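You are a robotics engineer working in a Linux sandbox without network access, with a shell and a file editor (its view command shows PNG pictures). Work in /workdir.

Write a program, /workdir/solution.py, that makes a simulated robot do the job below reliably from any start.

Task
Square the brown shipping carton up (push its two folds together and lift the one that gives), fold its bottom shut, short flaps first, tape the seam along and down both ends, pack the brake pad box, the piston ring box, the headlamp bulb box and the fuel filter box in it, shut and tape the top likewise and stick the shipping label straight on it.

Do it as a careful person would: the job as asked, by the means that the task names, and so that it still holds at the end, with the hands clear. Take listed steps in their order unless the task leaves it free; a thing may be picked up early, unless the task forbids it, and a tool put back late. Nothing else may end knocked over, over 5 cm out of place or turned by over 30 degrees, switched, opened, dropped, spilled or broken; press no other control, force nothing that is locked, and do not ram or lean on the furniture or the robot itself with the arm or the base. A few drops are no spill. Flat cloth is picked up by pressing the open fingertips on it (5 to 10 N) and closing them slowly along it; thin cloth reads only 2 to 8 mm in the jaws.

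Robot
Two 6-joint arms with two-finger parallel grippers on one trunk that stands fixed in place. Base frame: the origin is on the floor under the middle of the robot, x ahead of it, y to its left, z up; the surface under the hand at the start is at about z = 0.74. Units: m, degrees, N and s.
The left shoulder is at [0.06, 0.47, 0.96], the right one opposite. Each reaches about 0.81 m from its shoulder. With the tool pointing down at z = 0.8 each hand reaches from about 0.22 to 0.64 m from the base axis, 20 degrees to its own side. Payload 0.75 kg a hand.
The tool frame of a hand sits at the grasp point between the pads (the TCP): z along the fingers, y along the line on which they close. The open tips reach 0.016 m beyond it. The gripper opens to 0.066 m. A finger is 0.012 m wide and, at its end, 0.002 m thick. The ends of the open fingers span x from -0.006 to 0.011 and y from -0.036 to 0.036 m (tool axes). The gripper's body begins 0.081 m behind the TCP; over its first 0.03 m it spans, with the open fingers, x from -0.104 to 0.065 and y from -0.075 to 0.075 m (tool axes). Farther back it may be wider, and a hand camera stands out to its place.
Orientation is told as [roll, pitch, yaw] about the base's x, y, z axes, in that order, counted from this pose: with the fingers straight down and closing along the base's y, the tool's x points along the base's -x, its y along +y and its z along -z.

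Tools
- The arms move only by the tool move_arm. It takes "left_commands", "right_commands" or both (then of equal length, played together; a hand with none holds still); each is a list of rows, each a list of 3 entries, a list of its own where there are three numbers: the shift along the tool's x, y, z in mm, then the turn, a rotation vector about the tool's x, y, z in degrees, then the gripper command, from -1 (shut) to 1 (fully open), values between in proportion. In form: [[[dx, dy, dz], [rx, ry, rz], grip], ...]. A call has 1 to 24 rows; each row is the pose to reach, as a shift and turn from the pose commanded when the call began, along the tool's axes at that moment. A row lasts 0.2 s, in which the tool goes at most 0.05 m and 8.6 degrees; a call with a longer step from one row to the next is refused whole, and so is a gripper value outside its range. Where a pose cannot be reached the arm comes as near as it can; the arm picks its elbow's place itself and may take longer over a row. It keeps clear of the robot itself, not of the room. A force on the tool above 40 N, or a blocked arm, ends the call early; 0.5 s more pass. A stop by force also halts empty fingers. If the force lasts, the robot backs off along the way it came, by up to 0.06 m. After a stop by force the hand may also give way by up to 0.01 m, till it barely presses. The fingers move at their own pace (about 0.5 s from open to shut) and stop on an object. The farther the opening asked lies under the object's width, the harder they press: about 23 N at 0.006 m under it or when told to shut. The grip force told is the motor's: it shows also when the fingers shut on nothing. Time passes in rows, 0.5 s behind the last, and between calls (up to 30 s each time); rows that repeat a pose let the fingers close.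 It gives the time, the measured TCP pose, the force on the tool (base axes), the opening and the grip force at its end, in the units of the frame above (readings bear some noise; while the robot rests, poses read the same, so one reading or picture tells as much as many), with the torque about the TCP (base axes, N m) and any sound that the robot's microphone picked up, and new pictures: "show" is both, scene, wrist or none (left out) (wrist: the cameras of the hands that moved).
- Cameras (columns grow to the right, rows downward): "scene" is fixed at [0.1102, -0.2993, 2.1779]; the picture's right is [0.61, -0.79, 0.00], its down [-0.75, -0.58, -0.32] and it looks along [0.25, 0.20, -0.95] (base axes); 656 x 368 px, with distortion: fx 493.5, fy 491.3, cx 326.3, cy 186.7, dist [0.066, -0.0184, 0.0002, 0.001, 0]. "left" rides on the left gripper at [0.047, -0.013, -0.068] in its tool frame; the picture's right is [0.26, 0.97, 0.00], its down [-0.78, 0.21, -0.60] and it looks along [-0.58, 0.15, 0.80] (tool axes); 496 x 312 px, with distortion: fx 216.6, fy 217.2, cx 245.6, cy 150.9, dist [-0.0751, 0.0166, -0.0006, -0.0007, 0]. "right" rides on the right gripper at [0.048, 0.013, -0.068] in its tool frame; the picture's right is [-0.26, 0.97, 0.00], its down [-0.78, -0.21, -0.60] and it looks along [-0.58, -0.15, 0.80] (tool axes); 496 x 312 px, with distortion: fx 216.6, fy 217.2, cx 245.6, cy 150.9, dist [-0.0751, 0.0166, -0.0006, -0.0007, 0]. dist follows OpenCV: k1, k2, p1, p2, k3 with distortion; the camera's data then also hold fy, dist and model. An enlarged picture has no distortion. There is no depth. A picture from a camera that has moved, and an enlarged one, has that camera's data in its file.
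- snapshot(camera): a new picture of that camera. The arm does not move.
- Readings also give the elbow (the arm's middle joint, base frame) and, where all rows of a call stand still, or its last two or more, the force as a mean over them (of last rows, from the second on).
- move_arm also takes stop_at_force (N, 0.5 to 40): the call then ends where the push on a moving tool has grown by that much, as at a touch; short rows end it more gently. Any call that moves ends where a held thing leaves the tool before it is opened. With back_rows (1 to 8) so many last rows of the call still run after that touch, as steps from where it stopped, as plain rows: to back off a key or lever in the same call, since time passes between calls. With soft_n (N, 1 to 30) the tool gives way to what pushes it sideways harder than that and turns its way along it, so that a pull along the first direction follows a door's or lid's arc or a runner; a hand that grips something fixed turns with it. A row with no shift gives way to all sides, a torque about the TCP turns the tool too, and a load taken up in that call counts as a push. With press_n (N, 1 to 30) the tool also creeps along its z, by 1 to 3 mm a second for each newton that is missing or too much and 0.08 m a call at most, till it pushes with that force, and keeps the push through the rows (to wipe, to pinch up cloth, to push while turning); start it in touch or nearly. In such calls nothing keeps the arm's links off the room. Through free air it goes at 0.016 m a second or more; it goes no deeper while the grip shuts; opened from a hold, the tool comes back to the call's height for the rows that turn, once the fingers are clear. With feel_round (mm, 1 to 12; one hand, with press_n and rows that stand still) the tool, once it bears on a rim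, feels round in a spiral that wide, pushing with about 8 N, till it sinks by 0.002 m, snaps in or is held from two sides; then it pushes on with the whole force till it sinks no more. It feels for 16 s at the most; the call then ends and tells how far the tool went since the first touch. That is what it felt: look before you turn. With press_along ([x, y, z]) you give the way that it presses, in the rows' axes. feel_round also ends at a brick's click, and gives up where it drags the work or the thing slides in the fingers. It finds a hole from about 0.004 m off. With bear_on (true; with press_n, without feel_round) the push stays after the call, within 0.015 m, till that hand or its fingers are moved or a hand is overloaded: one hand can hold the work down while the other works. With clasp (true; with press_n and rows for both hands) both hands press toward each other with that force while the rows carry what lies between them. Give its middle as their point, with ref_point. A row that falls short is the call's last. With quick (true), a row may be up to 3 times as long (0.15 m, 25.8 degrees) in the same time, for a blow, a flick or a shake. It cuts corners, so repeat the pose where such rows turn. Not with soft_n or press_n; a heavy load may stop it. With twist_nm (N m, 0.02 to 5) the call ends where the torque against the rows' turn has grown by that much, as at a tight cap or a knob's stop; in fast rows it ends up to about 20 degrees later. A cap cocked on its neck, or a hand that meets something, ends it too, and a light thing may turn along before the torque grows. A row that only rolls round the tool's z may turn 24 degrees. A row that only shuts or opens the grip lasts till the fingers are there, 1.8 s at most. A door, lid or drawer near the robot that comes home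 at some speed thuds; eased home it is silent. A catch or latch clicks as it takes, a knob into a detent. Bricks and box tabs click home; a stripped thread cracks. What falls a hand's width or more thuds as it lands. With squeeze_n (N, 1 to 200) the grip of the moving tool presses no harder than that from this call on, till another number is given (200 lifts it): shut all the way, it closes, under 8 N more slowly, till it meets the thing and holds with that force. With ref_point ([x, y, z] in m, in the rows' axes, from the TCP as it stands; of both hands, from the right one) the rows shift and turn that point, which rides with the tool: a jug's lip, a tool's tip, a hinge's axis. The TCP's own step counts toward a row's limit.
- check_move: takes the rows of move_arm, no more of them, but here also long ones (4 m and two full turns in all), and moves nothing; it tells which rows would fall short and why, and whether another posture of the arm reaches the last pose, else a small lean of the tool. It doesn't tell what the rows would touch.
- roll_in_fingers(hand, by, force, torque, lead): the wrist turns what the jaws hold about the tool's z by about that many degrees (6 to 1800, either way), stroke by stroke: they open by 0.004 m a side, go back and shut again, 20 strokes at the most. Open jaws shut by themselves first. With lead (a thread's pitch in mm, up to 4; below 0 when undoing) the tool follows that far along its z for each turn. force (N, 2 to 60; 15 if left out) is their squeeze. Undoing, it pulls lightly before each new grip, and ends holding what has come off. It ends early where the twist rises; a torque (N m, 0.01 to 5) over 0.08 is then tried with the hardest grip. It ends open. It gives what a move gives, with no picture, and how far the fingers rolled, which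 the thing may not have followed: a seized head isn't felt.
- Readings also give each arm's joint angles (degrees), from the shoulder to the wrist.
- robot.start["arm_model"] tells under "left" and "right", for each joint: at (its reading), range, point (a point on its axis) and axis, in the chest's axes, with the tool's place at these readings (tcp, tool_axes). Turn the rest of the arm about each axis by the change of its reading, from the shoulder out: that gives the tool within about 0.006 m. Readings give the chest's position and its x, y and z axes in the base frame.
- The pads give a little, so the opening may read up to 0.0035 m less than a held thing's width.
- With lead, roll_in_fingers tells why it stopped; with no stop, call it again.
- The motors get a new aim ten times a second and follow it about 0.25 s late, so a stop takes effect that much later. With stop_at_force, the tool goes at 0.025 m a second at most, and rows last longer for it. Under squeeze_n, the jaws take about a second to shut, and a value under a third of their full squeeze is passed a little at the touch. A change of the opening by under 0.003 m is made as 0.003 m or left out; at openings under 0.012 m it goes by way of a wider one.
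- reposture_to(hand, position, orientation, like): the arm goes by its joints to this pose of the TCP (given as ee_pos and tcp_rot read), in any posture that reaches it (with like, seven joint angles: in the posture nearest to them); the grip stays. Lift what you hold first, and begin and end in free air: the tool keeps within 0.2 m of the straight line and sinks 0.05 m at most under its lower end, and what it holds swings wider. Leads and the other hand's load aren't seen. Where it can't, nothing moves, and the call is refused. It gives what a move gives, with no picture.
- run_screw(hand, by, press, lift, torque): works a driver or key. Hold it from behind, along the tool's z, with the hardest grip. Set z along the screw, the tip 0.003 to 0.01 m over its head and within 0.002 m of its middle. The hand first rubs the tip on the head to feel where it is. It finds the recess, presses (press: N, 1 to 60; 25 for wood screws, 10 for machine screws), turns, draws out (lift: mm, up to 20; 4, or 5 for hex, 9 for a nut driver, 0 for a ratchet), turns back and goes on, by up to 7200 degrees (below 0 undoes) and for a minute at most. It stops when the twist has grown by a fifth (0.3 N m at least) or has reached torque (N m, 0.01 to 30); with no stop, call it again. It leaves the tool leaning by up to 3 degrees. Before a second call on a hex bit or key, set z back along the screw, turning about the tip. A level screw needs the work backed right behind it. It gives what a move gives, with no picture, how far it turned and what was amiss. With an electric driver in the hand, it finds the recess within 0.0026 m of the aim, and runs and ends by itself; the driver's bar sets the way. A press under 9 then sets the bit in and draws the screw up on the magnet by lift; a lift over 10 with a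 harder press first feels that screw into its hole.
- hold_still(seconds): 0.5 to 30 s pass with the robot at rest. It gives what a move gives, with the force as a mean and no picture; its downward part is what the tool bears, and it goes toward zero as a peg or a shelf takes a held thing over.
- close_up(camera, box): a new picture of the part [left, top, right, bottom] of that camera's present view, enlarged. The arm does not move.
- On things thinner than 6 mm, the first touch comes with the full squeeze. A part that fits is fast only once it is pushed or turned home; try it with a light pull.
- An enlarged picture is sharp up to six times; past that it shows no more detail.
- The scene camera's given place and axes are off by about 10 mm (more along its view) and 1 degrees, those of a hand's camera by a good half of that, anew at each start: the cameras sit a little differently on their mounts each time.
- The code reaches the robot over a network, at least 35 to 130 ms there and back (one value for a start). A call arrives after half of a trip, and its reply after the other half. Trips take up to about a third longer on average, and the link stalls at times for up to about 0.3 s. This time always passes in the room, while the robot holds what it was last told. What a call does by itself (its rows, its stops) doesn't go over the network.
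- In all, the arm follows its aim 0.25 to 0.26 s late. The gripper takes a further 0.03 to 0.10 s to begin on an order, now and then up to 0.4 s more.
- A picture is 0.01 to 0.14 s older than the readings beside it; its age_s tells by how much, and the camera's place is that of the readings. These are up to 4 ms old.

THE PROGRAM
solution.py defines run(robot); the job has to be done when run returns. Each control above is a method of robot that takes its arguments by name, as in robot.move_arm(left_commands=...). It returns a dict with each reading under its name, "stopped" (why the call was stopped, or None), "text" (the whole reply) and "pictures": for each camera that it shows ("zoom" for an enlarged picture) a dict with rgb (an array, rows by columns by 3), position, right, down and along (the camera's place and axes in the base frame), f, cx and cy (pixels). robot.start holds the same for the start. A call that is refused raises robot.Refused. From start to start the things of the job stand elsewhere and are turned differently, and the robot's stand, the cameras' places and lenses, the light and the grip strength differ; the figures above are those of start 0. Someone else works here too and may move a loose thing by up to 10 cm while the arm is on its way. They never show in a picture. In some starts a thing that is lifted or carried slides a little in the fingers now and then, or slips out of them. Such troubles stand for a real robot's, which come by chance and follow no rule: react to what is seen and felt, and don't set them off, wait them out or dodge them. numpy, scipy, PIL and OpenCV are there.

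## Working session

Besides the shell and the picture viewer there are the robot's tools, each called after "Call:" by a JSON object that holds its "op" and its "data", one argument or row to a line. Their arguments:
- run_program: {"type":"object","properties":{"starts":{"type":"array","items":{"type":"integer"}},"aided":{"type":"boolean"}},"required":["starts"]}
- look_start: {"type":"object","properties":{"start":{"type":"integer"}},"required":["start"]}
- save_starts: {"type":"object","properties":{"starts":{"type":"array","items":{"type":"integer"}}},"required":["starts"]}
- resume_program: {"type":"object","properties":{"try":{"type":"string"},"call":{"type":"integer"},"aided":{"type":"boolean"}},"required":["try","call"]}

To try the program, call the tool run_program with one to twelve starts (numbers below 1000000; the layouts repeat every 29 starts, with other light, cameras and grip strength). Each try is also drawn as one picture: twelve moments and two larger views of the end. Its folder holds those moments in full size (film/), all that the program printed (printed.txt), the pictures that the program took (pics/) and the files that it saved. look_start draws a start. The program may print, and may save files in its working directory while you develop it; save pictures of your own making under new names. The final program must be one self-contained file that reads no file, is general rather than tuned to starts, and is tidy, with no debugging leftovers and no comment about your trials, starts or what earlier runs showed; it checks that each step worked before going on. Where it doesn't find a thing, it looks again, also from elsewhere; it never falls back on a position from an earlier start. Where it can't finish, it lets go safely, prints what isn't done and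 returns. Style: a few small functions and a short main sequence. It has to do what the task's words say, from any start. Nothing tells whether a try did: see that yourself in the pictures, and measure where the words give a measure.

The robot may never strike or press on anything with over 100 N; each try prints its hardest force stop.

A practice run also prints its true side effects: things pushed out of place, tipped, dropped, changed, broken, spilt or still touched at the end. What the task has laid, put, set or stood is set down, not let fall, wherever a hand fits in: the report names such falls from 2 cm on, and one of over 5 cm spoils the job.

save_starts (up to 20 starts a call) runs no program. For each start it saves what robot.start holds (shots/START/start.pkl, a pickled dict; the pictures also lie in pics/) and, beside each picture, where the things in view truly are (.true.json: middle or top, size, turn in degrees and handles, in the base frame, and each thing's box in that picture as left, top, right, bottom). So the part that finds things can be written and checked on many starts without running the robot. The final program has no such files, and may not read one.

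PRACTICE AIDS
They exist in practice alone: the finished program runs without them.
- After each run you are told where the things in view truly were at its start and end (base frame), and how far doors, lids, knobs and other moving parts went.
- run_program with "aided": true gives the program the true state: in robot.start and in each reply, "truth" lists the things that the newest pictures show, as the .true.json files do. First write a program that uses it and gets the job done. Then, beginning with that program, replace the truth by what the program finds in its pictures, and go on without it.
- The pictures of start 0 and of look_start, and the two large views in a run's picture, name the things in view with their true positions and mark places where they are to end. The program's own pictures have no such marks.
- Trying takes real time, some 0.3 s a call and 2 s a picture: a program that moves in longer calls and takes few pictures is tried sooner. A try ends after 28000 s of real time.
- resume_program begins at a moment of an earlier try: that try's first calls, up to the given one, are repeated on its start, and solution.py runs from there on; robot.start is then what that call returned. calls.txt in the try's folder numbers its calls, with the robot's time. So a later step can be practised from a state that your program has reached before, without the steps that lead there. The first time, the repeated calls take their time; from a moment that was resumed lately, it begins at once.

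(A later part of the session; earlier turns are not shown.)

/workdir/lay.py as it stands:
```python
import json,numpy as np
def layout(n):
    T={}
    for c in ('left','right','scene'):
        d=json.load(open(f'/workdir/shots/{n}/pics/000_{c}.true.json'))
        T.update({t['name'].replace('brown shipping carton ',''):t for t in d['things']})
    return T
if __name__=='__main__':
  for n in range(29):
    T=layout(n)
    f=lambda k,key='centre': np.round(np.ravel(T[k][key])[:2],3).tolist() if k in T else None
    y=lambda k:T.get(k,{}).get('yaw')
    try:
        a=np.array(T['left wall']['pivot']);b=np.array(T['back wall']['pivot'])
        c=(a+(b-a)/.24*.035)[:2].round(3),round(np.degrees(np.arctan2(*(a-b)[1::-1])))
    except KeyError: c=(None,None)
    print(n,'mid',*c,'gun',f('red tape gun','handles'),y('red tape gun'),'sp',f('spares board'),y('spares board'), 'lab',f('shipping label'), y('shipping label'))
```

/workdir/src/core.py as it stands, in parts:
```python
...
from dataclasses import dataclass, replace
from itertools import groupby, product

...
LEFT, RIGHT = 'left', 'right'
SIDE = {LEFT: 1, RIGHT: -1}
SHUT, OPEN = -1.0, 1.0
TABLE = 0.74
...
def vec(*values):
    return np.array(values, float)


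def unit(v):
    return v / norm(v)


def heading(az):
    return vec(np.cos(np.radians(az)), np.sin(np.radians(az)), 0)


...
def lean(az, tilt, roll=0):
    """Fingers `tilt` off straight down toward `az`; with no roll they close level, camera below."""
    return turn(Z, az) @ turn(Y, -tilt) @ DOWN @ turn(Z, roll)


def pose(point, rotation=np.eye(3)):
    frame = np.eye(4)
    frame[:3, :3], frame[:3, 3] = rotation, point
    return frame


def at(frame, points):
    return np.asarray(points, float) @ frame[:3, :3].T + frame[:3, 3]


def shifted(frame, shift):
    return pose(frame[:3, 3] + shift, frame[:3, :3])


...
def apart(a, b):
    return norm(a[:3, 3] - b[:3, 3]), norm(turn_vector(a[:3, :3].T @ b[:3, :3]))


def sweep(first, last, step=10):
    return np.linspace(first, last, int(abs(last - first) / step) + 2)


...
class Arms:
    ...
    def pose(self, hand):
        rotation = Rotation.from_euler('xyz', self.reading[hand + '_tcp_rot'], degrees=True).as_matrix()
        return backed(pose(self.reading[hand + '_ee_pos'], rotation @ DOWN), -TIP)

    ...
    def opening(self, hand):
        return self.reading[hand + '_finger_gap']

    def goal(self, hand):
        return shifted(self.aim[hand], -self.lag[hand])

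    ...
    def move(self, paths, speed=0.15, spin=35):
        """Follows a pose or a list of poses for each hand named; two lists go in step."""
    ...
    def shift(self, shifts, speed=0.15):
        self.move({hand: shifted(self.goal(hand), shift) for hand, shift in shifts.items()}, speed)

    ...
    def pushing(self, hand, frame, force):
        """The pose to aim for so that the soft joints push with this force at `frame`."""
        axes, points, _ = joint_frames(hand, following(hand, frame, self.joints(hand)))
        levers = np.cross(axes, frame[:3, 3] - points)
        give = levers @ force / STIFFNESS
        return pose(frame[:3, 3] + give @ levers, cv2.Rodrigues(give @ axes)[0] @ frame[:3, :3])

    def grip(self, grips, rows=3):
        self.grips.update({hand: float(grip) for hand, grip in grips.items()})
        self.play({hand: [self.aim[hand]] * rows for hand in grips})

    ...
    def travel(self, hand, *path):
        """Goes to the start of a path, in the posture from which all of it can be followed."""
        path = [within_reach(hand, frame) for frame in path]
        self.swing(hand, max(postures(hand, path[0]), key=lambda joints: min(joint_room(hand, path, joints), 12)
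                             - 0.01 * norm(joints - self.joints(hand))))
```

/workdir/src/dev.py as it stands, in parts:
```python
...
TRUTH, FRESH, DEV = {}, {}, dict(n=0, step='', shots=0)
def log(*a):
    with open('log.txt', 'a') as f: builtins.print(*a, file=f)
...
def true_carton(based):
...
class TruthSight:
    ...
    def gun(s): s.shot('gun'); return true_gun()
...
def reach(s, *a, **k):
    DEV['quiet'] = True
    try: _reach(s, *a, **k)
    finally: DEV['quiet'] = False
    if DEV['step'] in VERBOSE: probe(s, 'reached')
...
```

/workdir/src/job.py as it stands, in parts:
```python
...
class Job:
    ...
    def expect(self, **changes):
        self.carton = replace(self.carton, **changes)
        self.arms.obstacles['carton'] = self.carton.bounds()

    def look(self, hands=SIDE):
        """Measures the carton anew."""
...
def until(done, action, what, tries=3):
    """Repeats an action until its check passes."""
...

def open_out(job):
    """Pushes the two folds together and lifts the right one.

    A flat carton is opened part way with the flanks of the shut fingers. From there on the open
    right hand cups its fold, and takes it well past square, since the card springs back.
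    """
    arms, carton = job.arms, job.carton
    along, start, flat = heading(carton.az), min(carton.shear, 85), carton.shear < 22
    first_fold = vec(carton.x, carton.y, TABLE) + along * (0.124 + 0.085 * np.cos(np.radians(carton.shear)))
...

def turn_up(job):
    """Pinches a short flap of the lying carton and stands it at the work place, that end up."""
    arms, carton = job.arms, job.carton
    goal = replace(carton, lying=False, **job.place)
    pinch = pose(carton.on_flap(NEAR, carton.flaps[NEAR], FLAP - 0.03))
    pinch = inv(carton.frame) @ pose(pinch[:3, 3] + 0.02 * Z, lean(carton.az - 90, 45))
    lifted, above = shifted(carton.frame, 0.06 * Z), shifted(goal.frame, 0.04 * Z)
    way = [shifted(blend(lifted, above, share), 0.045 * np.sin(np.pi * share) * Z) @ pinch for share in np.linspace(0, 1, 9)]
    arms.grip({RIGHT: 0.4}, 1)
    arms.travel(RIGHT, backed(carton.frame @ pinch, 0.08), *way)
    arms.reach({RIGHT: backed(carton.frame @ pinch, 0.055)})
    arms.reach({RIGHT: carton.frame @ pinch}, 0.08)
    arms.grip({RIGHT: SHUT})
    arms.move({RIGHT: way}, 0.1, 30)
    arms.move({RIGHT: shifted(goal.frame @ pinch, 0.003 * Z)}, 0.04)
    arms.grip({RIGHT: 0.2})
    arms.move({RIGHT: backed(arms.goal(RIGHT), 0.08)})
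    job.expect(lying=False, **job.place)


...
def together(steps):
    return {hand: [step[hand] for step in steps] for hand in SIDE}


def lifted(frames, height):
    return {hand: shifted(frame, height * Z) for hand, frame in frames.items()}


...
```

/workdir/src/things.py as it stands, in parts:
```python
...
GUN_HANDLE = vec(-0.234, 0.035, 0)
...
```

```bash
cd /workdir; cat x3.py; cat lg.sh; cat rooms.py; python3 rooms.py; ls runs | tail -12
```

```text
def trial(job, tl, tr, zr, zl=0, roll=90, lift=.022):
    arms = job.arms; arms.robot.snapshot(camera='scene'); c = true_carton(False); along = heading(c.az)
    A = vec(c.x, c.y, TABLE) + along * .207; C = vec(c.x, c.y, TABLE) - along * .207
    home = DEV.setdefault('home', vec(c.x, at(job.gun_home, GUN_HANDLE)[1] - .165 - .207, 0)); back = np.clip(home - vec(c.x, c.y, 0), -.06, .06) - .004 * X
    def L(dz=0, push=0, b=1): return arms.pushing(LEFT, pose(A + .002 * along + dz * Z + back * b, lean(c.az + 180, tl, -90)), -push * along - (3 * Z if dz == 0 else 0))
    def R(dz=0, push=0, b=1): return arms.pushing(RIGHT, pose(C - .005 * along + (zr + dz) * Z + back * b, lean(c.az, tr, roll)), push * along)
    ready = {LEFT: shifted(L(b=0), .012 * along + .003 * Z), RIGHT: shifted(R(b=0), -.012 * along)}
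    arms.travel(LEFT, shifted(ready[LEFT], .05 * Z)); arms.travel(RIGHT, shifted(ready[RIGHT], .05 * Z))
    arms.reach(lifted(ready, .012), tolerance=.0015)
    arms.move({LEFT: shifted(ready[LEFT], -.003 * Z), RIGHT: ready[RIGHT]}, .04)
    def note():
        arms.robot.snapshot(camera='scene'); k = true_carton(False); l, r = arms.pose(LEFT), arms.pose(RIGHT)
        return k.shear, f'{k.shear:.1f} z{(DEV["z"]-.74)*1e3:.0f} l{(l[2, 3]-.74)*1e3:.1f} r{(r[2, 3]-.74)*1e3:.1f} d{(l[:3,3]-r[:3,3])@along*1e3:.0f} F{arms.reading["left_ft_force"][1]:.0f},{arms.reading["right_ft_force"][1]:.0f}'
    first = last = F = ''
    try:
        arms.move({LEFT: [L(0, 7, 0), L(0, 8)], RIGHT: [R(0, 7, 0), R(0, 8)]}, .05); first = note()[1]
        if lift:
            arms.move({LEFT: L(zl, 10), RIGHT: R(lift, 10)}, .04)
            for F in (13, 16, 18, 20, 21.5):
                arms.move({LEFT: L(zl, F), RIGHT: R(lift, F)}, .06); sh, last = note()
                if sh > 3: break
        arms.move({LEFT: [L(0, 7), shifted(L(), .012 * along + .003 * Z)], RIGHT: [R(0.006, 7), shifted(R(), -.012 * along + .006 * Z)]}, .06)
    except Trouble as t: last += str(t)[:50]
    arms.shift({LEFT: .05 * Z, RIGHT: .05 * Z})
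    log(f'L{tl} R{tr},{roll} zr {zr} zl {zl} az {c.az:.0f}: F={F} | {first[4:]} | {last}')
def trials(job):
    job.arms.grip({LEFT: SHUT, RIGHT: SHUT}); job.arms.obstacles.pop('carton')
    trial(job, 8, 7, 0, lift=0)
    trial(job, 8, 7, 0); trial(job, 29, 7, 0); trial(job, 29, 7, .007); trial(job, 8, 7, .007); trial(job, 29, 7, 0, .035, lift=.045); trial(job, 29, 30, 0); trial(job, 29, 0, 0, roll=0); trial(job, 18, 7, 0)
STEPS = (survey, trials)
#!/bin/bash
# lg.sh [run] : logs of a run, shortened
r=${1:-$(ls runs | tail -1 | cut -c1-3)}
for d in runs/${r}_*; do echo "# $d"; sed -e 's/ tilt 0.0//; s/ fl \[0 0 0 0\]//; s/; the commanded pose is now the measured one//; s/  */ /g; s/\[ /[/g' $d/log.txt | cut -c1-${W:-170} | grep -v '^ *[~^]*$' | head -${N:-70}; done
exec(open('src/core.py').read()); exec(open('src/things.py').read())
from lay import layout
for n in range(29):
    T=layout(n); a,b=np.array(T['left wall']['pivot']),np.array(T['back wall']['pivot']); u=unit((a-b)*[1,1,0]); A=a+.17*u; C=b
    lab=T['shipping label']; L=pose(vec(*lab['centre']),turn(Z,lab['yaw']+90)); H=pose(at(L,(-.155,-.164,0)),L[:3,:3])
    rl=-at(inv(H),A)[1]
    def ray(box,half):
        for t in np.arange(0,.3,.002):
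            p=C-t*u; p[2]=box[2,3]
            if box_distance(p,box,half)<.012: return round(t+.012,3)
        return .3
    g=[ray(pose(T[k]['centre'],turn(Z,T[k]['yaw'])),GOODS[k]/2) for k in GOODS if k in T]
    sp=T.get('spares board'); s=ray(pose(sp['centre'],turn(Z,sp['yaw'])),vec(*sp['size'])/2) if sp else None
    print(n,'az',round(azimuth(u)),'left',round(rl,3),'goods',min(g) if g else None,len(g),'board',s, 'xA',A[0].round(2),'xC',C[0].round(2),'hx',H[0,3].round(2))
0 az 90 left 0.113 goods 0.242 4 board 0.098 xA 0.47 xC 0.47 hx 0.4
1 az 81 left 0.123 goods 0.3 4 board 0.3 xA 0.43 xC 0.36 hx 0.35
2 az 85 left 0.18 goods 0.042 4 board 0.012 xA 0.46 xC 0.42 hx 0.33
3 az 84 left 0.144 goods 0.22 4 board 0.054 xA 0.43 xC 0.38 hx 0.34
4 az 90 left 0.113 goods 0.096 4 board 0.06 xA 0.42 xC 0.42 hx 0.35
5 az 95 left 0.11 goods 0.082 4 board 0.014 xA 0.46 xC 0.49 hx 0.35
6 az 97 left 0.114 goods 0.264 4 board 0.042 xA 0.46 xC 0.51 hx 0.39
7 az 81 left 0.141 goods 0.042 4 board 0.014 xA 0.46 xC 0.39 hx 0.38
8 az 89 left 0.157 goods 0.094 4 board 0.058 xA 0.48 xC 0.47 hx 0.43
9 az 102 left 0.126 goods 0.258 4 board 0.092 xA 0.41 xC 0.5 hx 0.36
10 az 94 left 0.101 goods 0.064 4 board 0.02 xA 0.4 xC 0.43 hx 0.34
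11 az 95 left 0.199 goods 0.064 4 board None xA 0.42 xC 0.46 hx 0.35
12 az 99 left 0.119 goods 0.12 4 board 0.082 xA 0.41 xC 0.48 hx 0.34
13 az 90 left 0.106 goods 0.094 4 board 0.028 xA 0.4 xC 0.4 hx 0.34
14 az 103 left 0.125 goods 0.078 4 board 0.042 xA 0.38 xC 0.47 hx 0.36
15 az 93 left 0.141 goods 0.074 4 board 0.028 xA 0.34 xC 0.36 hx 0.32
16 az 101 left 0.136 goods 0.08 4 board 0.012 xA 0.35 xC 0.42 hx 0.37
17 az 86 left 0.088 goods 0.192 4 board 0.11 xA 0.48 xC 0.45 hx 0.38
18 az 80 left 0.122 goods 0.3 4 board 0.02 xA 0.45 xC 0.38 hx 0.34
19 az 90 left 0.113 goods 0.3 4 board 0.114 xA 0.42 xC 0.42 hx 0.35
20 az 90 left 0.113 goods 0.3 4 board 0.026 xA 0.47 xC 0.47 hx 0.4
21 az 95 left 0.175 goods 0.112 4 board 0.076 xA 0.48 xC 0.52 hx 0.38
22 az 85 left 0.101 goods 0.24 4 board 0.024 xA 0.42 xC 0.38 hx 0.36
23 az 111 left 0.127 goods 0.084 4 board 0.046 xA 0.33 xC 0.47 hx 0.34
24 az 90 left 0.113 goods 0.3 4 board 0.12 xA 0.42 xC 0.42 hx 0.35
25 az 83 left 0.122 goods 0.034 4 board None xA 0.49 xC 0.44 hx 0.44
26 az 109 left 0.165 goods 0.174 4 board None xA 0.39 xC 0.52 hx 0.35
27 az 90 left 0.094 goods 0.07 4 board None xA 0.48 xC 0.48 hx 0.45
28 az 82 left 0.123 goods 0.118 4 board None xA 0.51 xC 0.45 hx 0.44
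057_start7
058_start7
059_start8
060_start19
060_start24
061_start7
062_start7
063_start7
064_start7
065_start1
065_start21
065_start9
```

View /workdir/start0/pics/000_scene.png

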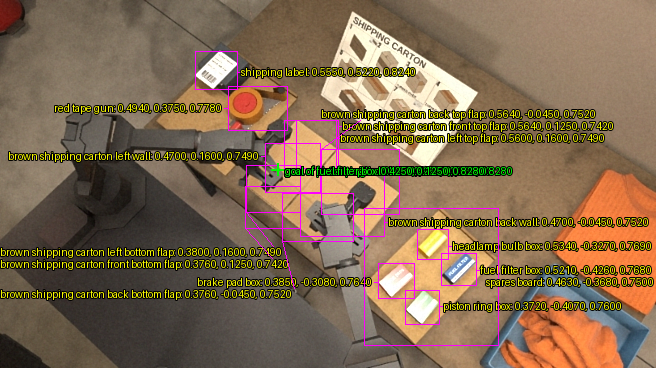

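```bash
cd /workdir; cat > x3.py <<'EOF'
def trial(job, tl, rl, tr, rr, zr, lift=.024):
    arms = job.arms; arms.robot.snapshot(camera='scene'); c = true_carton(False); along = heading(c.az)
    A = vec(c.x, c.y, TABLE) + along * .207; C = vec(c.x, c.y, TABLE) - along * .207
    home = DEV.setdefault('home', vec(min(c.x, .45), at(job.gun_home, GUN_HANDLE)[1] - .135 - .207, 0)); back = np.clip(home - vec(c.x, c.y, 0), -.06, .06) - .004 * X
    def L(dz=0, push=0, b=1): return arms.pushing(LEFT, pose(A + (.002 if rl else .006) * along + dz * Z + back * b, lean(c.az + 180, tl, rl)), -push * along - (4 * Z if dz == 0 else 0))
    def R(dz=0, push=0, b=1): return arms.pushing(RIGHT, pose(C - .005 * along + (zr + dz) * Z + back * b, lean(c.az, tr, rr)), push * along)
    ready = {LEFT: shifted(L(b=0), .012 * along + .003 * Z), RIGHT: shifted(R(b=0), -.010 * along)}
    arms.travel(LEFT, shifted(ready[LEFT], .05 * Z)); arms.travel(RIGHT, shifted(ready[RIGHT], .05 * Z))
    def note():
        arms.robot.snapshot(camera='scene'); k = true_carton(False); l, r = arms.pose(LEFT), arms.pose(RIGHT)
        return k.shear, f'{k.shear:.1f} z{(DEV["z"]-.74)*1e3:.0f} l{(l[2, 3]-.74)*1e3:.1f} r{(r[2, 3]-.74)*1e3:.1f} d{(l[:3,3]-r[:3,3])@along*1e3:.0f} F{arms.reading["left_ft_force"][1]:.0f},{arms.reading["right_ft_force"][1]:.0f}'
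    first = last = F = ''; sh = 0
    try:
        arms.reach(lifted(ready, .012), tolerance=.0015)
        arms.move({LEFT: shifted(ready[LEFT], -.003 * Z), RIGHT: ready[RIGHT]}, .04)
        arms.move({LEFT: [L(0, 7, 0), L(0, 8)], RIGHT: [R(0, 7, 0), R(0, 8)]}, .05); first = note()[1]
        if lift:
            arms.move({LEFT: L(0, 10), RIGHT: R(lift, 10)}, .04)
            for F in (14, 16, 18, 20):
                arms.move({LEFT: L(0, F), RIGHT: R(lift, F)}, .06); sh, last = note()
                if sh > 3: break
        arms.move({LEFT: [L(0, 7), shifted(L(), .012 * along + .003 * Z)], RIGHT: [R(0.006, 7), shifted(R(), -.012 * along + .006 * Z)]}, .06)
    except Trouble as t: last += str(t)[:50]
    arms.shift({LEFT: .05 * Z, RIGHT: .05 * Z})
    log(f'L{tl},{rl} R{tr},{rr} zr {zr} az {c.az:.0f}: {"POP" if sh > 3 else "no "} F={F} | {first[4:]} | {last}')
def trials(job):
    job.arms.grip({LEFT: SHUT, RIGHT: SHUT}); job.arms.obstacles.pop('carton')
    trial(job, 8, -90, 7, 90, .003, lift=0)
    for a in ((20, 0, 7, 90, 0), (20, 0, 7, 90, .006), (20, 0, 16, 90, 0), (20, 0, 16, 90, .005), (12, 0, 12, 90, .004), (20, 0, -6, 0, .003), (20, 0, 8, 0, .003)): trial(job, *a)
STEPS = (survey, trials)
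EOF
./b.py -x x3.py
```

```text
(no output)
```

Call:
{"op": "run_program", "data": {
  "starts": [7,21,9],
  "aided": true
}}

```text
start 7: the program ran to its end; ended at 121 s after 124 calls; force stops 3, the hardest at 40 N; side effects: none; picture: runs/066_start7/film.png
truly, at the start (base frame, m): brake pad box middle [0.404, -0.366, 0.764], turned -7.0 degrees; brown shipping carton inside top [0.393, -0.004, 0.828], turned -99.0 degrees; piston ring box middle [0.399, -0.466, 0.76], turned 0.0 degrees; headlamp bulb box middle [0.554, -0.373, 0.769], turned -2.0 degrees; fuel filter box middle [0.549, -0.473, 0.768], turned -5.0 degrees; shipping label middle [0.533, 0.414, 0.824], turned -89.0 degrees; brown shipping carton back bottom flap middle [0.317, -0.163, 0.752], turned to 0.0 degrees (shut 90.0, open 0.0); brown shipping carton back wall middle [0.409, -0.179, 0.752], turned to 178.0 degrees (shut 90.0, open 0.0); brown shipping carton left bottom flap middle [0.354, 0.038, 0.749], turned to 0.0 degrees (shut 90.0, open 0.0); brown shipping carton front bottom flap middle [0.344, 0.004, 0.742], turned to 0.0 degrees (shut 90.0, open 0.0); brown shipping carton back top flap middle [0.502, -0.194, 0.752], turned to 0.0 degrees (shut 90.0, open 0.0); brown shipping carton left wall middle [0.442, 0.024, 0.749], turned to 2.0 degrees (shut 90.0, open 0.0); spares board middle [0.487, -0.42, 0.75], turned -93.0 degrees; brown shipping carton left top flap middle [0.531, 0.009, 0.749], turned to 0.0 degrees (shut 90.0, open 0.0); brown shipping carton front top flap middle [0.529, -0.026, 0.742], turned to 0.0 degrees (shut 90.0, open 0.0); red tape gun middle [0.473, 0.266, 0.778], turned 1.0 degrees
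truly, at the end (base frame, m): brake pad box middle [0.405, -0.397, 0.764], turned -6.0 degrees; brown shipping carton inside top [0.372, 0.003, 0.828], turned -87.0 degrees; piston ring box middle [0.402, -0.496, 0.76], turned 1.0 degrees; headlamp bulb box middle [0.554, -0.402, 0.769], turned 0.0 degrees; fuel filter box middle [0.551, -0.501, 0.768], turned -4.0 degrees; shipping label middle [0.533, 0.414, 0.824], turned -89.0 degrees; brown shipping carton right wall middle [0.426, -0.2, 0.745], turned to 2.0 degrees (shut 90.0, open 0.0); brown shipping carton left wall middle [0.415, 0.04, 0.749], turned to 2.0 degrees (shut 90.0, open 0.0); brown shipping carton right bottom flap middle [0.336, -0.204, 0.745], turned to 0.7 degrees (shut 90.0, open 0.0); brown shipping carton back wall middle [0.424, -0.165, 0.752], turned to 178.0 degrees (shut 90.0, open 0.0); brown shipping carton left bottom flap middle [0.325, 0.036, 0.749], turned to -0.5 degrees (shut 90.0, open 0.0); brown shipping carton right top flap middle [0.516, -0.196, 0.745], turned to 0.2 degrees (shut 90.0, open 0.0); red tape gun middle [0.473, 0.266, 0.778], turned 1.0 degrees; brown shipping carton left top flap middle [0.505, 0.044, 0.749], turned to -0.0 degrees (shut 90.0, open 0.0); brown shipping carton back bottom flap middle [0.331, -0.169, 0.752], turned to -0.5 degrees (shut 90.0, open 0.0); brown shipping carton back top flap middle [0.518, -0.16, 0.752], turned to 0.0 degrees (shut 90.0, open 0.0)
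truly, parts that move: brown shipping carton back bottom flap turns from 90 (shut) to 0 (open) degrees: 0 at the start, -0.5 to 0 on the way, -0.5 at the end; brown shipping carton back wall turns from 90 (shut) to 0 (open) degrees: 178 at the start, 173.3 to 178 on the way, 178 at the end; brown shipping carton left bottom flap turns from 90 (shut) to 0 (open) degrees: 0 at the start, -0.5 to 0 on the way, -0.5 at the end; brown shipping carton front bottom flap turns from 90 (shut) to 0 (open) degrees: 0 at the start, 0 to 0.9 on the way, 0.8 at the end; brown shipping carton back top flap turns from 90 (shut) to 0 (open) degrees: 0 at the start, 0 to 0 on the way, 0 at the end; brown shipping carton left wall turns from 90 (shut) to 0 (open) degrees: 2 at the start, 2 to 6.7 on the way, 2 at the end; brown shipping carton left top flap turns from 90 (shut) to 0 (open) degrees: 0 at the start, 0 to 0 on the way, -0 at the end; brown shipping carton front top flap turns from 90 (shut) to 0 (open) degrees: 0 at the start, 0 to 0.4 on the way, 0.4 at the end

start 21: the program ran to its end; ended at 129 s after 149 calls; force stops 0; side effects: none; picture: runs/066_start21/film.png
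truly, at the start (base frame, m): brake pad box middle [0.419, -0.446, 0.764], turned -9.0 degrees; brown shipping carton inside top [0.446, -0.042, 0.828], turned -85.0 degrees; piston ring box middle [0.41, -0.546, 0.76], turned -2.0 degrees; headlamp bulb box middle [0.568, -0.459, 0.769], turned -4.0 degrees; fuel filter box middle [0.559, -0.559, 0.768], turned -7.0 degrees; shipping label middle [0.541, 0.418, 0.824], turned -92.0 degrees; brown shipping carton left bottom flap middle [0.397, -0.012, 0.749], turned to 0.0 degrees (shut 90.0, open 0.0); brown shipping carton front bottom flap middle [0.397, -0.047, 0.742], turned to 0.0 degrees (shut 90.0, open 0.0); brown shipping carton left wall middle [0.487, -0.003, 0.749], turned to 2.0 degrees (shut 90.0, open 0.0); spares board middle [0.499, -0.504, 0.75], turned -95.0 degrees; brown shipping carton left top flap middle [0.577, 0.005, 0.749], turned to 0.0 degrees (shut 90.0, open 0.0); brown shipping carton back bottom flap middle [0.413, -0.216, 0.752], turned to 0.0 degrees (shut 90.0, open 0.0); brown shipping carton front top flap middle [0.584, -0.029, 0.742], turned to 0.0 degrees (shut 90.0, open 0.0); brown shipping carton right bottom flap middle [0.42, -0.251, 0.745], turned to -0.0 degrees (shut 90.0, open 0.0); brown shipping carton back wall middle [0.506, -0.207, 0.752], turned to 178.0 degrees (shut 90.0, open 0.0); red tape gun middle [0.474, 0.274, 0.778], turned -2.0 degrees
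truly, at the end (base frame, m): brake pad box middle [0.419, -0.446, 0.764], turned -9.0 degrees; brown shipping carton inside top [0.394, -0.031, 0.828], turned -85.0 degrees; piston ring box middle [0.41, -0.546, 0.76], turned -2.0 degrees; headlamp bulb box middle [0.568, -0.459, 0.769], turned -4.0 degrees; fuel filter box middle [0.559, -0.559, 0.768], turned -7.0 degrees; shipping label middle [0.541, 0.418, 0.824], turned -92.0 degrees; brown shipping carton right wall middle [0.458, -0.231, 0.745], turned to 2.0 degrees (shut 90.0, open 0.0); brown shipping carton right bottom flap middle [0.369, -0.239, 0.745], turned to 0.1 degrees (shut 90.0, open 0.0); brown shipping carton back wall middle [0.455, -0.195, 0.752], turned to 178.0 degrees (shut 90.0, open 0.0); red tape gun middle [0.474, 0.274, 0.778], turned -2.0 degrees; brown shipping carton back bottom flap middle [0.361, -0.204, 0.751], turned to 0.2 degrees (shut 90.0, open 0.0); brown shipping carton right top flap middle [0.548, -0.222, 0.745], turned to 0.2 degrees (shut 90.0, open 0.0); brown shipping carton left wall middle [0.435, 0.009, 0.749], turned to 2.0 degrees (shut 90.0, open 0.0); brown shipping carton left top flap middle [0.525, 0.017, 0.749], turned to -0.1 degrees (shut 90.0, open 0.0); brown shipping carton back top flap middle [0.548, -0.186, 0.751], turned to 0.2 degrees (shut 90.0, open 0.0); brown shipping carton left bottom flap middle [0.346, 0.0, 0.749], turned to 0.1 degrees (shut 90.0, open 0.0)
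truly, parts that move: brown shipping carton left bottom flap turns from 90 (shut) to 0 (open) degrees: 0 at the start, 0 to 0.1 on the way, 0.1 at the end; brown shipping carton front bottom flap turns from 90 (shut) to 0 (open) degrees: 0 at the start, 0 to 0.3 on the way, 0.3 at the end; brown shipping carton left wall turns from 90 (shut) to 0 (open) degrees: 2 at the start, 2 to 7.2 on the way, 2 at the end; brown shipping carton left top flap turns from 90 (shut) to 0 (open) degrees: 0 at the start, -0.1 to 0 on the way, -0.1 at the end; brown shipping carton back bottom flap turns from 90 (shut) to 0 (open) degrees: 0 at the start, 0 to 0.2 on the way, 0.2 at the end; brown shipping carton front top flap turns from 90 (shut) to 0 (open) degrees: 0 at the start, 0 to 0.6 on the way, 0.4 at the end; brown shipping carton right bottom flap turns from 90 (shut) to 0 (open) degrees: -0 at the start, -0 to 0.2 on the way, 0.1 at the end; brown shipping carton back wall turns from 90 (shut) to 0 (open) degrees: 178 at the start, 172.8 to 178 on the way, 178 at the end

start 9: the program ran to its end; ended at 92 s after 93 calls; force stops 6, the hardest at 40 N; side effects: none; picture: runs/066_start9/film.png
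truly, at the start (base frame, m): brake pad box middle [0.636, -0.421, 0.764], turned -156.0 degrees; brown shipping carton inside top [0.391, 0.052, 0.828], turned -78.0 degrees; piston ring box middle [0.589, -0.333, 0.76], turned -149.0 degrees; headlamp bulb box middle [0.505, -0.493, 0.769], turned -151.0 degrees; fuel filter box middle [0.457, -0.405, 0.768], turned -154.0 degrees; shipping label middle [0.526, 0.464, 0.824], turned -93.0 degrees; brown shipping carton left bottom flap middle [0.339, 0.077, 0.749], turned to 0.0 degrees (shut 90.0, open 0.0); brown shipping carton front bottom flap middle [0.343, 0.042, 0.742], turned to 0.0 degrees (shut 90.0, open 0.0); brown shipping carton left wall middle [0.427, 0.096, 0.749], turned to 2.0 degrees (shut 90.0, open 0.0); brown shipping carton back bottom flap middle [0.378, -0.124, 0.752], turned to 0.0 degrees (shut 90.0, open 0.0); brown shipping carton back wall middle [0.47, -0.104, 0.752], turned to 178.0 degrees (shut 90.0, open 0.0); brown shipping carton left top flap middle [0.515, 0.115, 0.749], turned to 0.0 degrees (shut 90.0, open 0.0); brown shipping carton front top flap middle [0.526, 0.081, 0.742], turned to 0.0 degrees (shut 90.0, open 0.0); brown shipping carton back top flap middle [0.562, -0.085, 0.752], turned to 0.0 degrees (shut 90.0, open 0.0); red tape gun middle [0.457, 0.32, 0.778], turned -3.0 degrees; spares board middle [0.538, -0.418, 0.75], turned 118.0 degrees
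truly, at the end (base frame, m): brake pad box middle [0.636, -0.421, 0.764], turned -156.0 degrees; brown shipping carton inside top [0.399, 0.081, 0.828], turned -85.0 degrees; piston ring box middle [0.589, -0.333, 0.76], turned -149.0 degrees; headlamp bulb box middle [0.505, -0.493, 0.769], turned -151.0 degrees; fuel filter box middle [0.457, -0.405, 0.768], turned -154.0 degrees; shipping label middle [0.526, 0.464, 0.824], turned -93.0 degrees; brown shipping carton left wall middle [0.441, 0.12, 0.749], turned to 2.0 degrees (shut 90.0, open 0.0); brown shipping carton right wall middle [0.461, -0.12, 0.745], turned to 2.0 degrees (shut 90.0, open 0.0); red tape gun middle [0.457, 0.32, 0.778], turned -3.0 degrees; brown shipping carton left bottom flap middle [0.351, 0.112, 0.749], turned to 0.0 degrees (shut 90.0, open 0.0); brown shipping carton right bottom flap middle [0.371, -0.127, 0.745], turned to -0.0 degrees (shut 90.0, open 0.0); brown shipping carton back wall middle [0.458, -0.085, 0.752], turned to 178.0 degrees (shut 90.0, open 0.0); brown shipping carton left top flap middle [0.531, 0.127, 0.749], turned to 0.0 degrees (shut 90.0, open 0.0); brown shipping carton right top flap middle [0.55, -0.112, 0.745], turned to -0.0 degrees (shut 90.0, open 0.0); brown shipping carton front bottom flap middle [0.35, 0.077, 0.742], turned to 0.0 degrees (shut 90.0, open 0.0); brown shipping carton back bottom flap middle [0.364, -0.092, 0.752], turned to 0.1 degrees (shut 90.0, open 0.0)
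truly, parts that move: brown shipping carton left bottom flap turns from 90 (shut) to 0 (open) degrees: 0 at the start, 0 to 0 on the way, 0 at the end; brown shipping carton front bottom flap turns from 90 (shut) to 0 (open) degrees: 0 at the start, 0 to 0 on the way, 0 at the end; brown shipping carton left wall turns from 90 (shut) to 0 (open) degrees: 2 at the start, 2 to 9.7 on the way, 2 at the end; brown shipping carton back bottom flap turns from 90 (shut) to 0 (open) degrees: 0 at the start, 0 to 0.1 on the way, 0.1 at the end; brown shipping carton back wall turns from 90 (shut) to 0 (open) degrees: 178 at the start, 170.3 to 178 on the way, 178 at the end; brown shipping carton left top flap turns from 90 (shut) to 0 (open) degrees: 0 at the start, 0 to 0 on the way, 0 at the end; brown shipping carton front top flap turns from 90 (shut) to 0 (open) degrees: 0 at the start, 0 to 0.1 on the way, 0 at the end; brown shipping carton back top flap turns from 90 (shut) to 0 (open) degrees: 0 at the start, 0 to 0.1 on the way, 0.1 at the end
```

```bash
cd /workdir; ./lg.sh
```

```text
# runs/066_start21
== 0 survey call 1 t=0.0
== 1 trials call 5 t=4.4
L8,-90 R7,90 zr 0.003 az 95: no F= | z7 l-0.3 r3.6 d418 F1,-6 | 
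L20,0 R7,90 zr 0 az 94: POP F=16 | z7 l2.7 r3.0 d417 F8,-8 | 6.6 z14 l2.9 r15.9 d416 F16,-15
L20,0 R7,90 zr 0.006 az 94: POP F=16 | z6 l2.9 r7.8 d416 F11,-2 | 6.8 z14 l2.6 r22.8 d415 F20,-14
L20,0 R16,90 zr 0 az 93: POP F=18 | z6 l2.5 r3.2 d413 F8,-3 | 7.2 z15 l2.5 r19.3 d413 F20,-17
L20,0 R16,90 zr 0.005 az 93: POP F=14 | z6 l2.7 r7.0 d413 F9,-5 | 6.3 z13 l2.9 r21.6 d412 F15,-12
L12,0 R12,90 zr 0.004 az 94: no F=20 | z7 l1.6 r4.0 d415 F9,-5 | 2.0 z17 l1.5 r23.2 d415 F24,-21
L20,0 R-6,0 zr 0.003 az 93: POP F=20 | z8 l2.8 r0.8 d421 F6,-5 | 5.8 z16 l2.9 r17.0 d420 F22,-22
L20,0 R8,0 zr 0.003 az 91: no F=20 | z6 l2.8 r4.1 d416 F9,-1 | 2.0 z7 l10.4 r27.1 d326 F2,-1
== end call 149 t 129.2
# runs/066_start7
== 0 survey call 1 t=0.0
== 1 trials call 5 t=5.4
L8,-90 R7,90 zr 0.003 az 81: no F= | z7 l2.1 r7.0 d413 F6,-4 | 
L20,0 R7,90 zr 0 az 80: no F=20 | z7 l6.1 r3.9 d423 F15,2 | 2.0 z7 l7.7 r27.8 d340 F7,-2
L20,0 R7,90 zr 0.006 az 88: POP F=18 | z7 l6.2 r8.5 d414 F1,-7 | 6.7 z13 l6.2 r25.1 d412 F15,-18
 NOTE 67 stopped in row 4 (left hand): the force on the tool passed its limit at 40 N (the readings are from after the stop)
L20,0 R16,90 zr 0 az 88: no F= | | stopped in row 4 (left hand): the force on the too
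L20,0 R16,90 zr 0.005 az 88: no F=20 | z7 l5.9 r8.9 d418 F15,-2 | 2.0 z7 l9.3 r32.3 d342 F5,-1
L12,0 R12,90 zr 0.004 az 94: POP F=14 | z7 l4.4 r6.8 d412 F2,-9 | 5.3 z11 l4.3 r21.7 d410 F13,-14
 NOTE 113 stopped in row 5 (left hand): the force on the tool passed its limit at 40 N (the readings are from after the stop)
L20,0 R-6,0 zr 0.003 az 93: no F= | | stopped in row 5 (left hand): the force on the too
 NOTE 123 stopped in row 4 (left hand): the force on the tool passed its limit at 40 N (the readings are from after the stop)
L20,0 R8,0 zr 0.003 az 93: no F= | | stopped in row 4 (left hand): the force on the too
== end call 124 t 120.8
# runs/066_start9
== 0 survey call 1 t=0.0
== 1 trials call 5 t=4.0
L8,-90 R7,90 zr 0.003 az 102: no F= | z7 l1.8 r4.4 d422 F16,-3 | 
 NOTE 27 stopped in row 5 (left hand): the force on the tool passed its limit at 40 N (the readings are from after the stop)
L20,0 R7,90 zr 0 az 100: no F= | | stopped in row 5 (left hand): the force on the too
 NOTE 37 stopped in row 4 (left hand): the force on the tool passed its limit at 40 N (the readings are from after the stop)
L20,0 R7,90 zr 0.006 az 99: no F= | | stopped in row 4 (left hand): the force on the too
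 NOTE 47 stopped in row 5 (left hand): the force on the tool passed its limit at 40 N (the readings are from after the stop)
L20,0 R16,90 zr 0 az 98: no F= | | stopped in row 5 (left hand): the force on the too
 NOTE 57 stopped in row 5 (left hand): the force on the tool passed its limit at 40 N (the readings are from after the stop)
L20,0 R16,90 zr 0.005 az 98: no F= | | stopped in row 5 (left hand): the force on the too
L12,0 R12,90 zr 0.004 az 97: POP F=14 | z7 l3.4 r-0.7 d420 F12,-4 | 9.7 z18 l3.4 r23.3 d418 F18,-14
 NOTE 82 stopped in row 5 (left hand): the force on the tool passed its limit at 40 N (the readings are from after the stop)
L20,0 R-6,0 zr 0.003 az 96: no F= | | stopped in row 5 (left hand): the force on the too
 NOTE 92 stopped in row 5 (left hand): the force on the tool passed its limit at 40 N (the readings are from after the stop)
L20,0 R8,0 zr 0.003 az 95: no F= | | stopped in row 5 (left hand): the force on the too
== end call 93 t 91.6
```

```bash
cd /workdir; python3 - <<'EOF'
s=open('src/job.py').read()
a=s.index('def open_out(job):'); b=s.index('def turn_up(job):')
new='''class Folds:
    """Where the two folds of the lying carton go as it opens, with the left one drawn away from the tape gun."""

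    def __init__(self, job):
        carton = self.carton = job.carton
        self.along = heading(carton.az)
        self.first = vec(carton.x, carton.y, TABLE) + self.along * (0.124 + 0.085 * np.cos(np.radians(carton.shear)))
        self.first_room = GUN_HANDLE[1] - at(inv(job.gun_home), self.first)[1]

    def room(self, shear):
        gained = 0.17 * (np.cos(np.radians(self.carton.shear)) - np.cos(np.radians(shear)))
        return np.clip(self.first_room + gained, self.first_room, max(self.first_room, 0.23))

    def wall(self, shear):
        return Z * np.sin(np.radians(shear)) - self.along * np.cos(np.radians(shear))

    def left(self, shear):
        return self.first - self.along * (self.room(shear) - self.first_room)

    def right(self, shear):
        return self.left(shear) - 0.246 * self.along + 0.17 * self.wall(shear) + 0.004 * Z

    def push(self, shear):
        """The force on the right fold that keeps the carton opening."""
        return np.interp(shear, (25, 45, 60, 90), (18, 11, 8, 6)) * unit(self.left(shear) - self.right(shear))

    def stop(self, arms, shear, share):
        """The left fingertips as a stop: leaning on the table, their front edge is level with the crease."""
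        tilt = np.interp(self.room(shear), (0.115, 0.145, 0.17, 0.22), (12, 20, 20, 36))
        frame = pose(self.left(shear) + 0.004 * self.along, lean(self.carton.az + 180, tilt))
        return arms.pushing(LEFT, frame, -share * self.push(shear) * (1, 1, 0) - 4 * Z)


def come_to_folds(arms, ready, last):
    for hand in SIDE:
        arms.travel(hand, shifted(ready[hand], 0.09 * Z), ready[hand], last[hand])
    arms.reach(lifted(ready, 0.015), tolerance=0.0015)
    arms.move(ready, 0.04)


def break_open(job, height):
    """Pushes the folds of the flat carton together and lifts the right one, `height` up its edge, until it gives."""
    arms, folds = job.arms, Folds(job)
    along, start = folds.along, job.carton.shear

    def hands(shear, share):
        frame = pose(folds.right(shear) - 0.003 * along + (height - 0.01) * Z, lean(job.carton.az, 14, 90))
        return {LEFT: folds.stop(arms, shear, share), RIGHT: arms.pushing(RIGHT, frame, share * folds.push(shear))}

    def parted(shear):
        return {hand: shifted(frame, 0.011 * SIDE[hand] * along) for hand, frame in hands(shear, 0).items()}

    def span():
        return apart(arms.pose(LEFT), arms.pose(RIGHT))[0]

    arms.grip({LEFT: SHUT, RIGHT: SHUT}, 1)
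    come_to_folds(arms, parted(start), hands(70, 1))
    try:
        arms.move(together([hands(start, 0.45), hands(start + 7, 0.55)]), 0.05)
        flat = span()
        arms.move(together([hands(start + 9, 1.05), hands(18, 1), hands(28, 0.95)]), 0.04)
        shear = 72 if flat - span() > 0.007 else start
        log('   span', round(1000 * (flat - span())))
        if shear > start:
            arms.move(together([hands(angle, 1) for angle in sweep(36, shear, 8)]), 0.05, 15)
    except Trouble:
        shear = start
    if shear > start:
        arms.move({LEFT: folds.stop(arms, shear, 0.3), RIGHT: shifted(hands(shear, 0)[RIGHT], 0.04 * (-along - Z))}, 0.05)
        arms.move({LEFT: shifted(folds.stop(arms, shear, 0), 0.015 * along + 0.01 * Z), RIGHT: shifted(arms.goal(RIGHT), -0.05 * along)})
        middle = folds.left(shear) - along * (0.124 + 0.085 * np.cos(np.radians(45)))
        job.expect(x=middle[0], y=middle[1], shear=45)
    else:
        arms.move(together([hands(start + 6, 0.45), lifted(parted(start), 0.008)]), 0.06)
    arms.shift({LEFT: 0.12 * Z, RIGHT: 0.08 * Z})


def overbend(job):
    """Cups the raised fold in the open right hand and takes it well past square, since the card springs back."""
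    arms, folds = job.arms, Folds(job)
    along, start = folds.along, min(job.carton.shear, 80)

    def cup(shear, push=0 * Z):
        point = folds.right(shear) + along * (0.033 + 0.025 / np.tan(np.radians(max(shear, 68)))) - 0.006 * Z
        return arms.pushing(RIGHT, pose(point, lean(job.carton.az, 22, 90)), push)

    def hands(shear):
        return {LEFT: folds.stop(arms, shear, 0.8), RIGHT: cup(shear, 0.8 * folds.push(shear))}

    arms.grip({LEFT: SHUT, RIGHT: OPEN}, 1)
    ready = {LEFT: shifted(folds.stop(arms, start, 0), 0.014 * along), RIGHT: shifted(cup(start), -0.022 * along)}
    come_to_folds(arms, ready, {LEFT: ready[LEFT], RIGHT: cup(140)})
    arms.move(together([hands(shear) for shear in sweep(start, 80, 8)]), 0.05, 15)
    arms.move({RIGHT: cup(84, -9 * Z + 2 * along)}, 0.04)
    away = folds.stop(arms, 80, 0)
    arms.move({LEFT: [shifted(away, 0.03 * along + 0.03 * Z), shifted(away, 0.16 * along + 0.17 * Z)]})
    arms.move({RIGHT: [cup(shear, -9 * folds.wall(shear)) for shear in (*sweep(94, 145), *sweep(135, 100))]}, 0.05)
    arms.move({RIGHT: [cup(88), shifted(cup(88), 0.01 * Z - 0.03 * along), shifted(cup(88), 0.07 * Z - 0.04 * along)]}, 0.05)
    middle = folds.left(90) - 0.124 * along
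    job.expect(x=middle[0], y=middle[1], shear=90)


def square_up(job):
    heights = cycle((0.005, 0.008, 0.002))
    until(lambda: job.look().shear > 22, lambda: break_open(job, next(heights)), 'open the carton', tries=9)
    until(lambda: abs(job.look().shear - 90) < 7, lambda: overbend(job), 'square the carton up')


'''
open('src/job.py','w').write(s[:a]+new+s[b:])
c=open('src/core.py').read().replace('from itertools import groupby, product','from itertools import cycle, groupby, product'); open('src/core.py','w').write(c)
EOF
./b.py -l 1 -v square_up -c 10
```

```text
(no output)
```

Call:
{"op": "run_program", "data": {
  "starts": [9],
  "aided": true
}}

```text
start 9: the program ran to its end; ended at 185 s after 216 calls; force stops 2, the hardest at 40 N; side effects: none; picture: runs/067_start9/film.png
truly, at the start (base frame, m): brake pad box middle [0.636, -0.421, 0.764], turned -156.0 degrees; brown shipping carton inside top [0.391, 0.052, 0.828], turned -78.0 degrees; piston ring box middle [0.589, -0.333, 0.76], turned -149.0 degrees; headlamp bulb box middle [0.505, -0.493, 0.769], turned -151.0 degrees; fuel filter box middle [0.457, -0.405, 0.768], turned -154.0 degrees; shipping label middle [0.526, 0.464, 0.824], turned -93.0 degrees; brown shipping carton left bottom flap middle [0.339, 0.077, 0.749], turned to 0.0 degrees (shut 90.0, open 0.0); brown shipping carton front bottom flap middle [0.343, 0.042, 0.742], turned to 0.0 degrees (shut 90.0, open 0.0); brown shipping carton left wall middle [0.427, 0.096, 0.749], turned to 2.0 degrees (shut 90.0, open 0.0); brown shipping carton back bottom flap middle [0.378, -0.124, 0.752], turned to 0.0 degrees (shut 90.0, open 0.0); brown shipping carton back wall middle [0.47, -0.104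, 0.752], turned to 178.0 degrees (shut 90.0, open 0.0); brown shipping carton left top flap middle [0.515, 0.115, 0.749], turned to 0.0 degrees (shut 90.0, open 0.0); brown shipping carton front top flap middle [0.526, 0.081, 0.742], turned to 0.0 degrees (shut 90.0, open 0.0); brown shipping carton back top flap middle [0.562, -0.085, 0.752], turned to 0.0 degrees (shut 90.0, open 0.0); red tape gun middle [0.457, 0.32, 0.778], turned -3.0 degrees; spares board middle [0.538, -0.418, 0.75], turned 118.0 degrees
truly, at the end (base frame, m): brake pad box middle [0.636, -0.421, 0.764], turned -156.0 degrees; brown shipping carton inside top [0.417, 0.052, 0.828], turned -79.0 degrees; piston ring box middle [0.589, -0.333, 0.76], turned -149.0 degrees; headlamp bulb box middle [0.505, -0.493, 0.769], turned -151.0 degrees; fuel filter box middle [0.457, -0.405, 0.768], turned -154.0 degrees; shipping label middle [0.526, 0.464, 0.824], turned -93.0 degrees; brown shipping carton left wall middle [0.454, 0.097, 0.764], turned to 12.2 degrees (shut 90.0, open 0.0); red tape gun middle [0.457, 0.32, 0.778], turned -3.0 degrees; brown shipping carton left bottom flap middle [0.365, 0.08, 0.764], turned to 0.0 degrees (shut 90.0, open 0.0); brown shipping carton left top flap middle [0.542, 0.114, 0.764], turned to 0.0 degrees (shut 90.0, open 0.0); brown shipping carton front bottom flap middle [0.368, 0.043, 0.742], turned to 0.1 degrees (shut 90.0, open 0.0); tape board middle [0.462, 0.385, 0.75], turned -93.0 degrees; brown shipping carton front top flap middle [0.553, 0.078, 0.742], turned to 0.1 degrees (shut 90.0, open 0.0); spares board middle [0.538, -0.418, 0.75], turned 118.0 degrees; label feeder middle [0.552, 0.462, 0.786], turned -93.0 degrees; brown shipping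 carton right top flap middle [0.587, -0.123, 0.76], turned to -0.0 degrees (shut 90.0, open 0.0)
truly, parts that move: brown shipping carton left bottom flap turns from 90 (shut) to 0 (open) degrees: 0 at the start, 0 to 0 on the way, 0 at the end; brown shipping carton front bottom flap turns from 90 (shut) to 0 (open) degrees: 0 at the start, 0 to 0.1 on the way, 0.1 at the end; brown shipping carton left wall turns from 90 (shut) to 0 (open) degrees: 2 at the start, 2 to 50.8 on the way, 12.2 at the end; brown shipping carton back bottom flap turns from 90 (shut) to 0 (open) degrees: 0 at the start, 0 to 0 on the way, 0 at the end; brown shipping carton back wall turns from 90 (shut) to 0 (open) degrees: 178 at the start, 129.2 to 178 on the way, 167.8 at the end; brown shipping carton left top flap turns from 90 (shut) to 0 (open) degrees: 0 at the start, 0 to 0 on the way, 0 at the end; brown shipping carton front top flap turns from 90 (shut) to 0 (open) degrees: 0 at the start, 0 to 0.1 on the way, 0.1 at the end; brown shipping carton back top flap turns from 90 (shut) to 0 (open) degrees: 0 at the start, 0 to 0 on the way, 0 at the end
```

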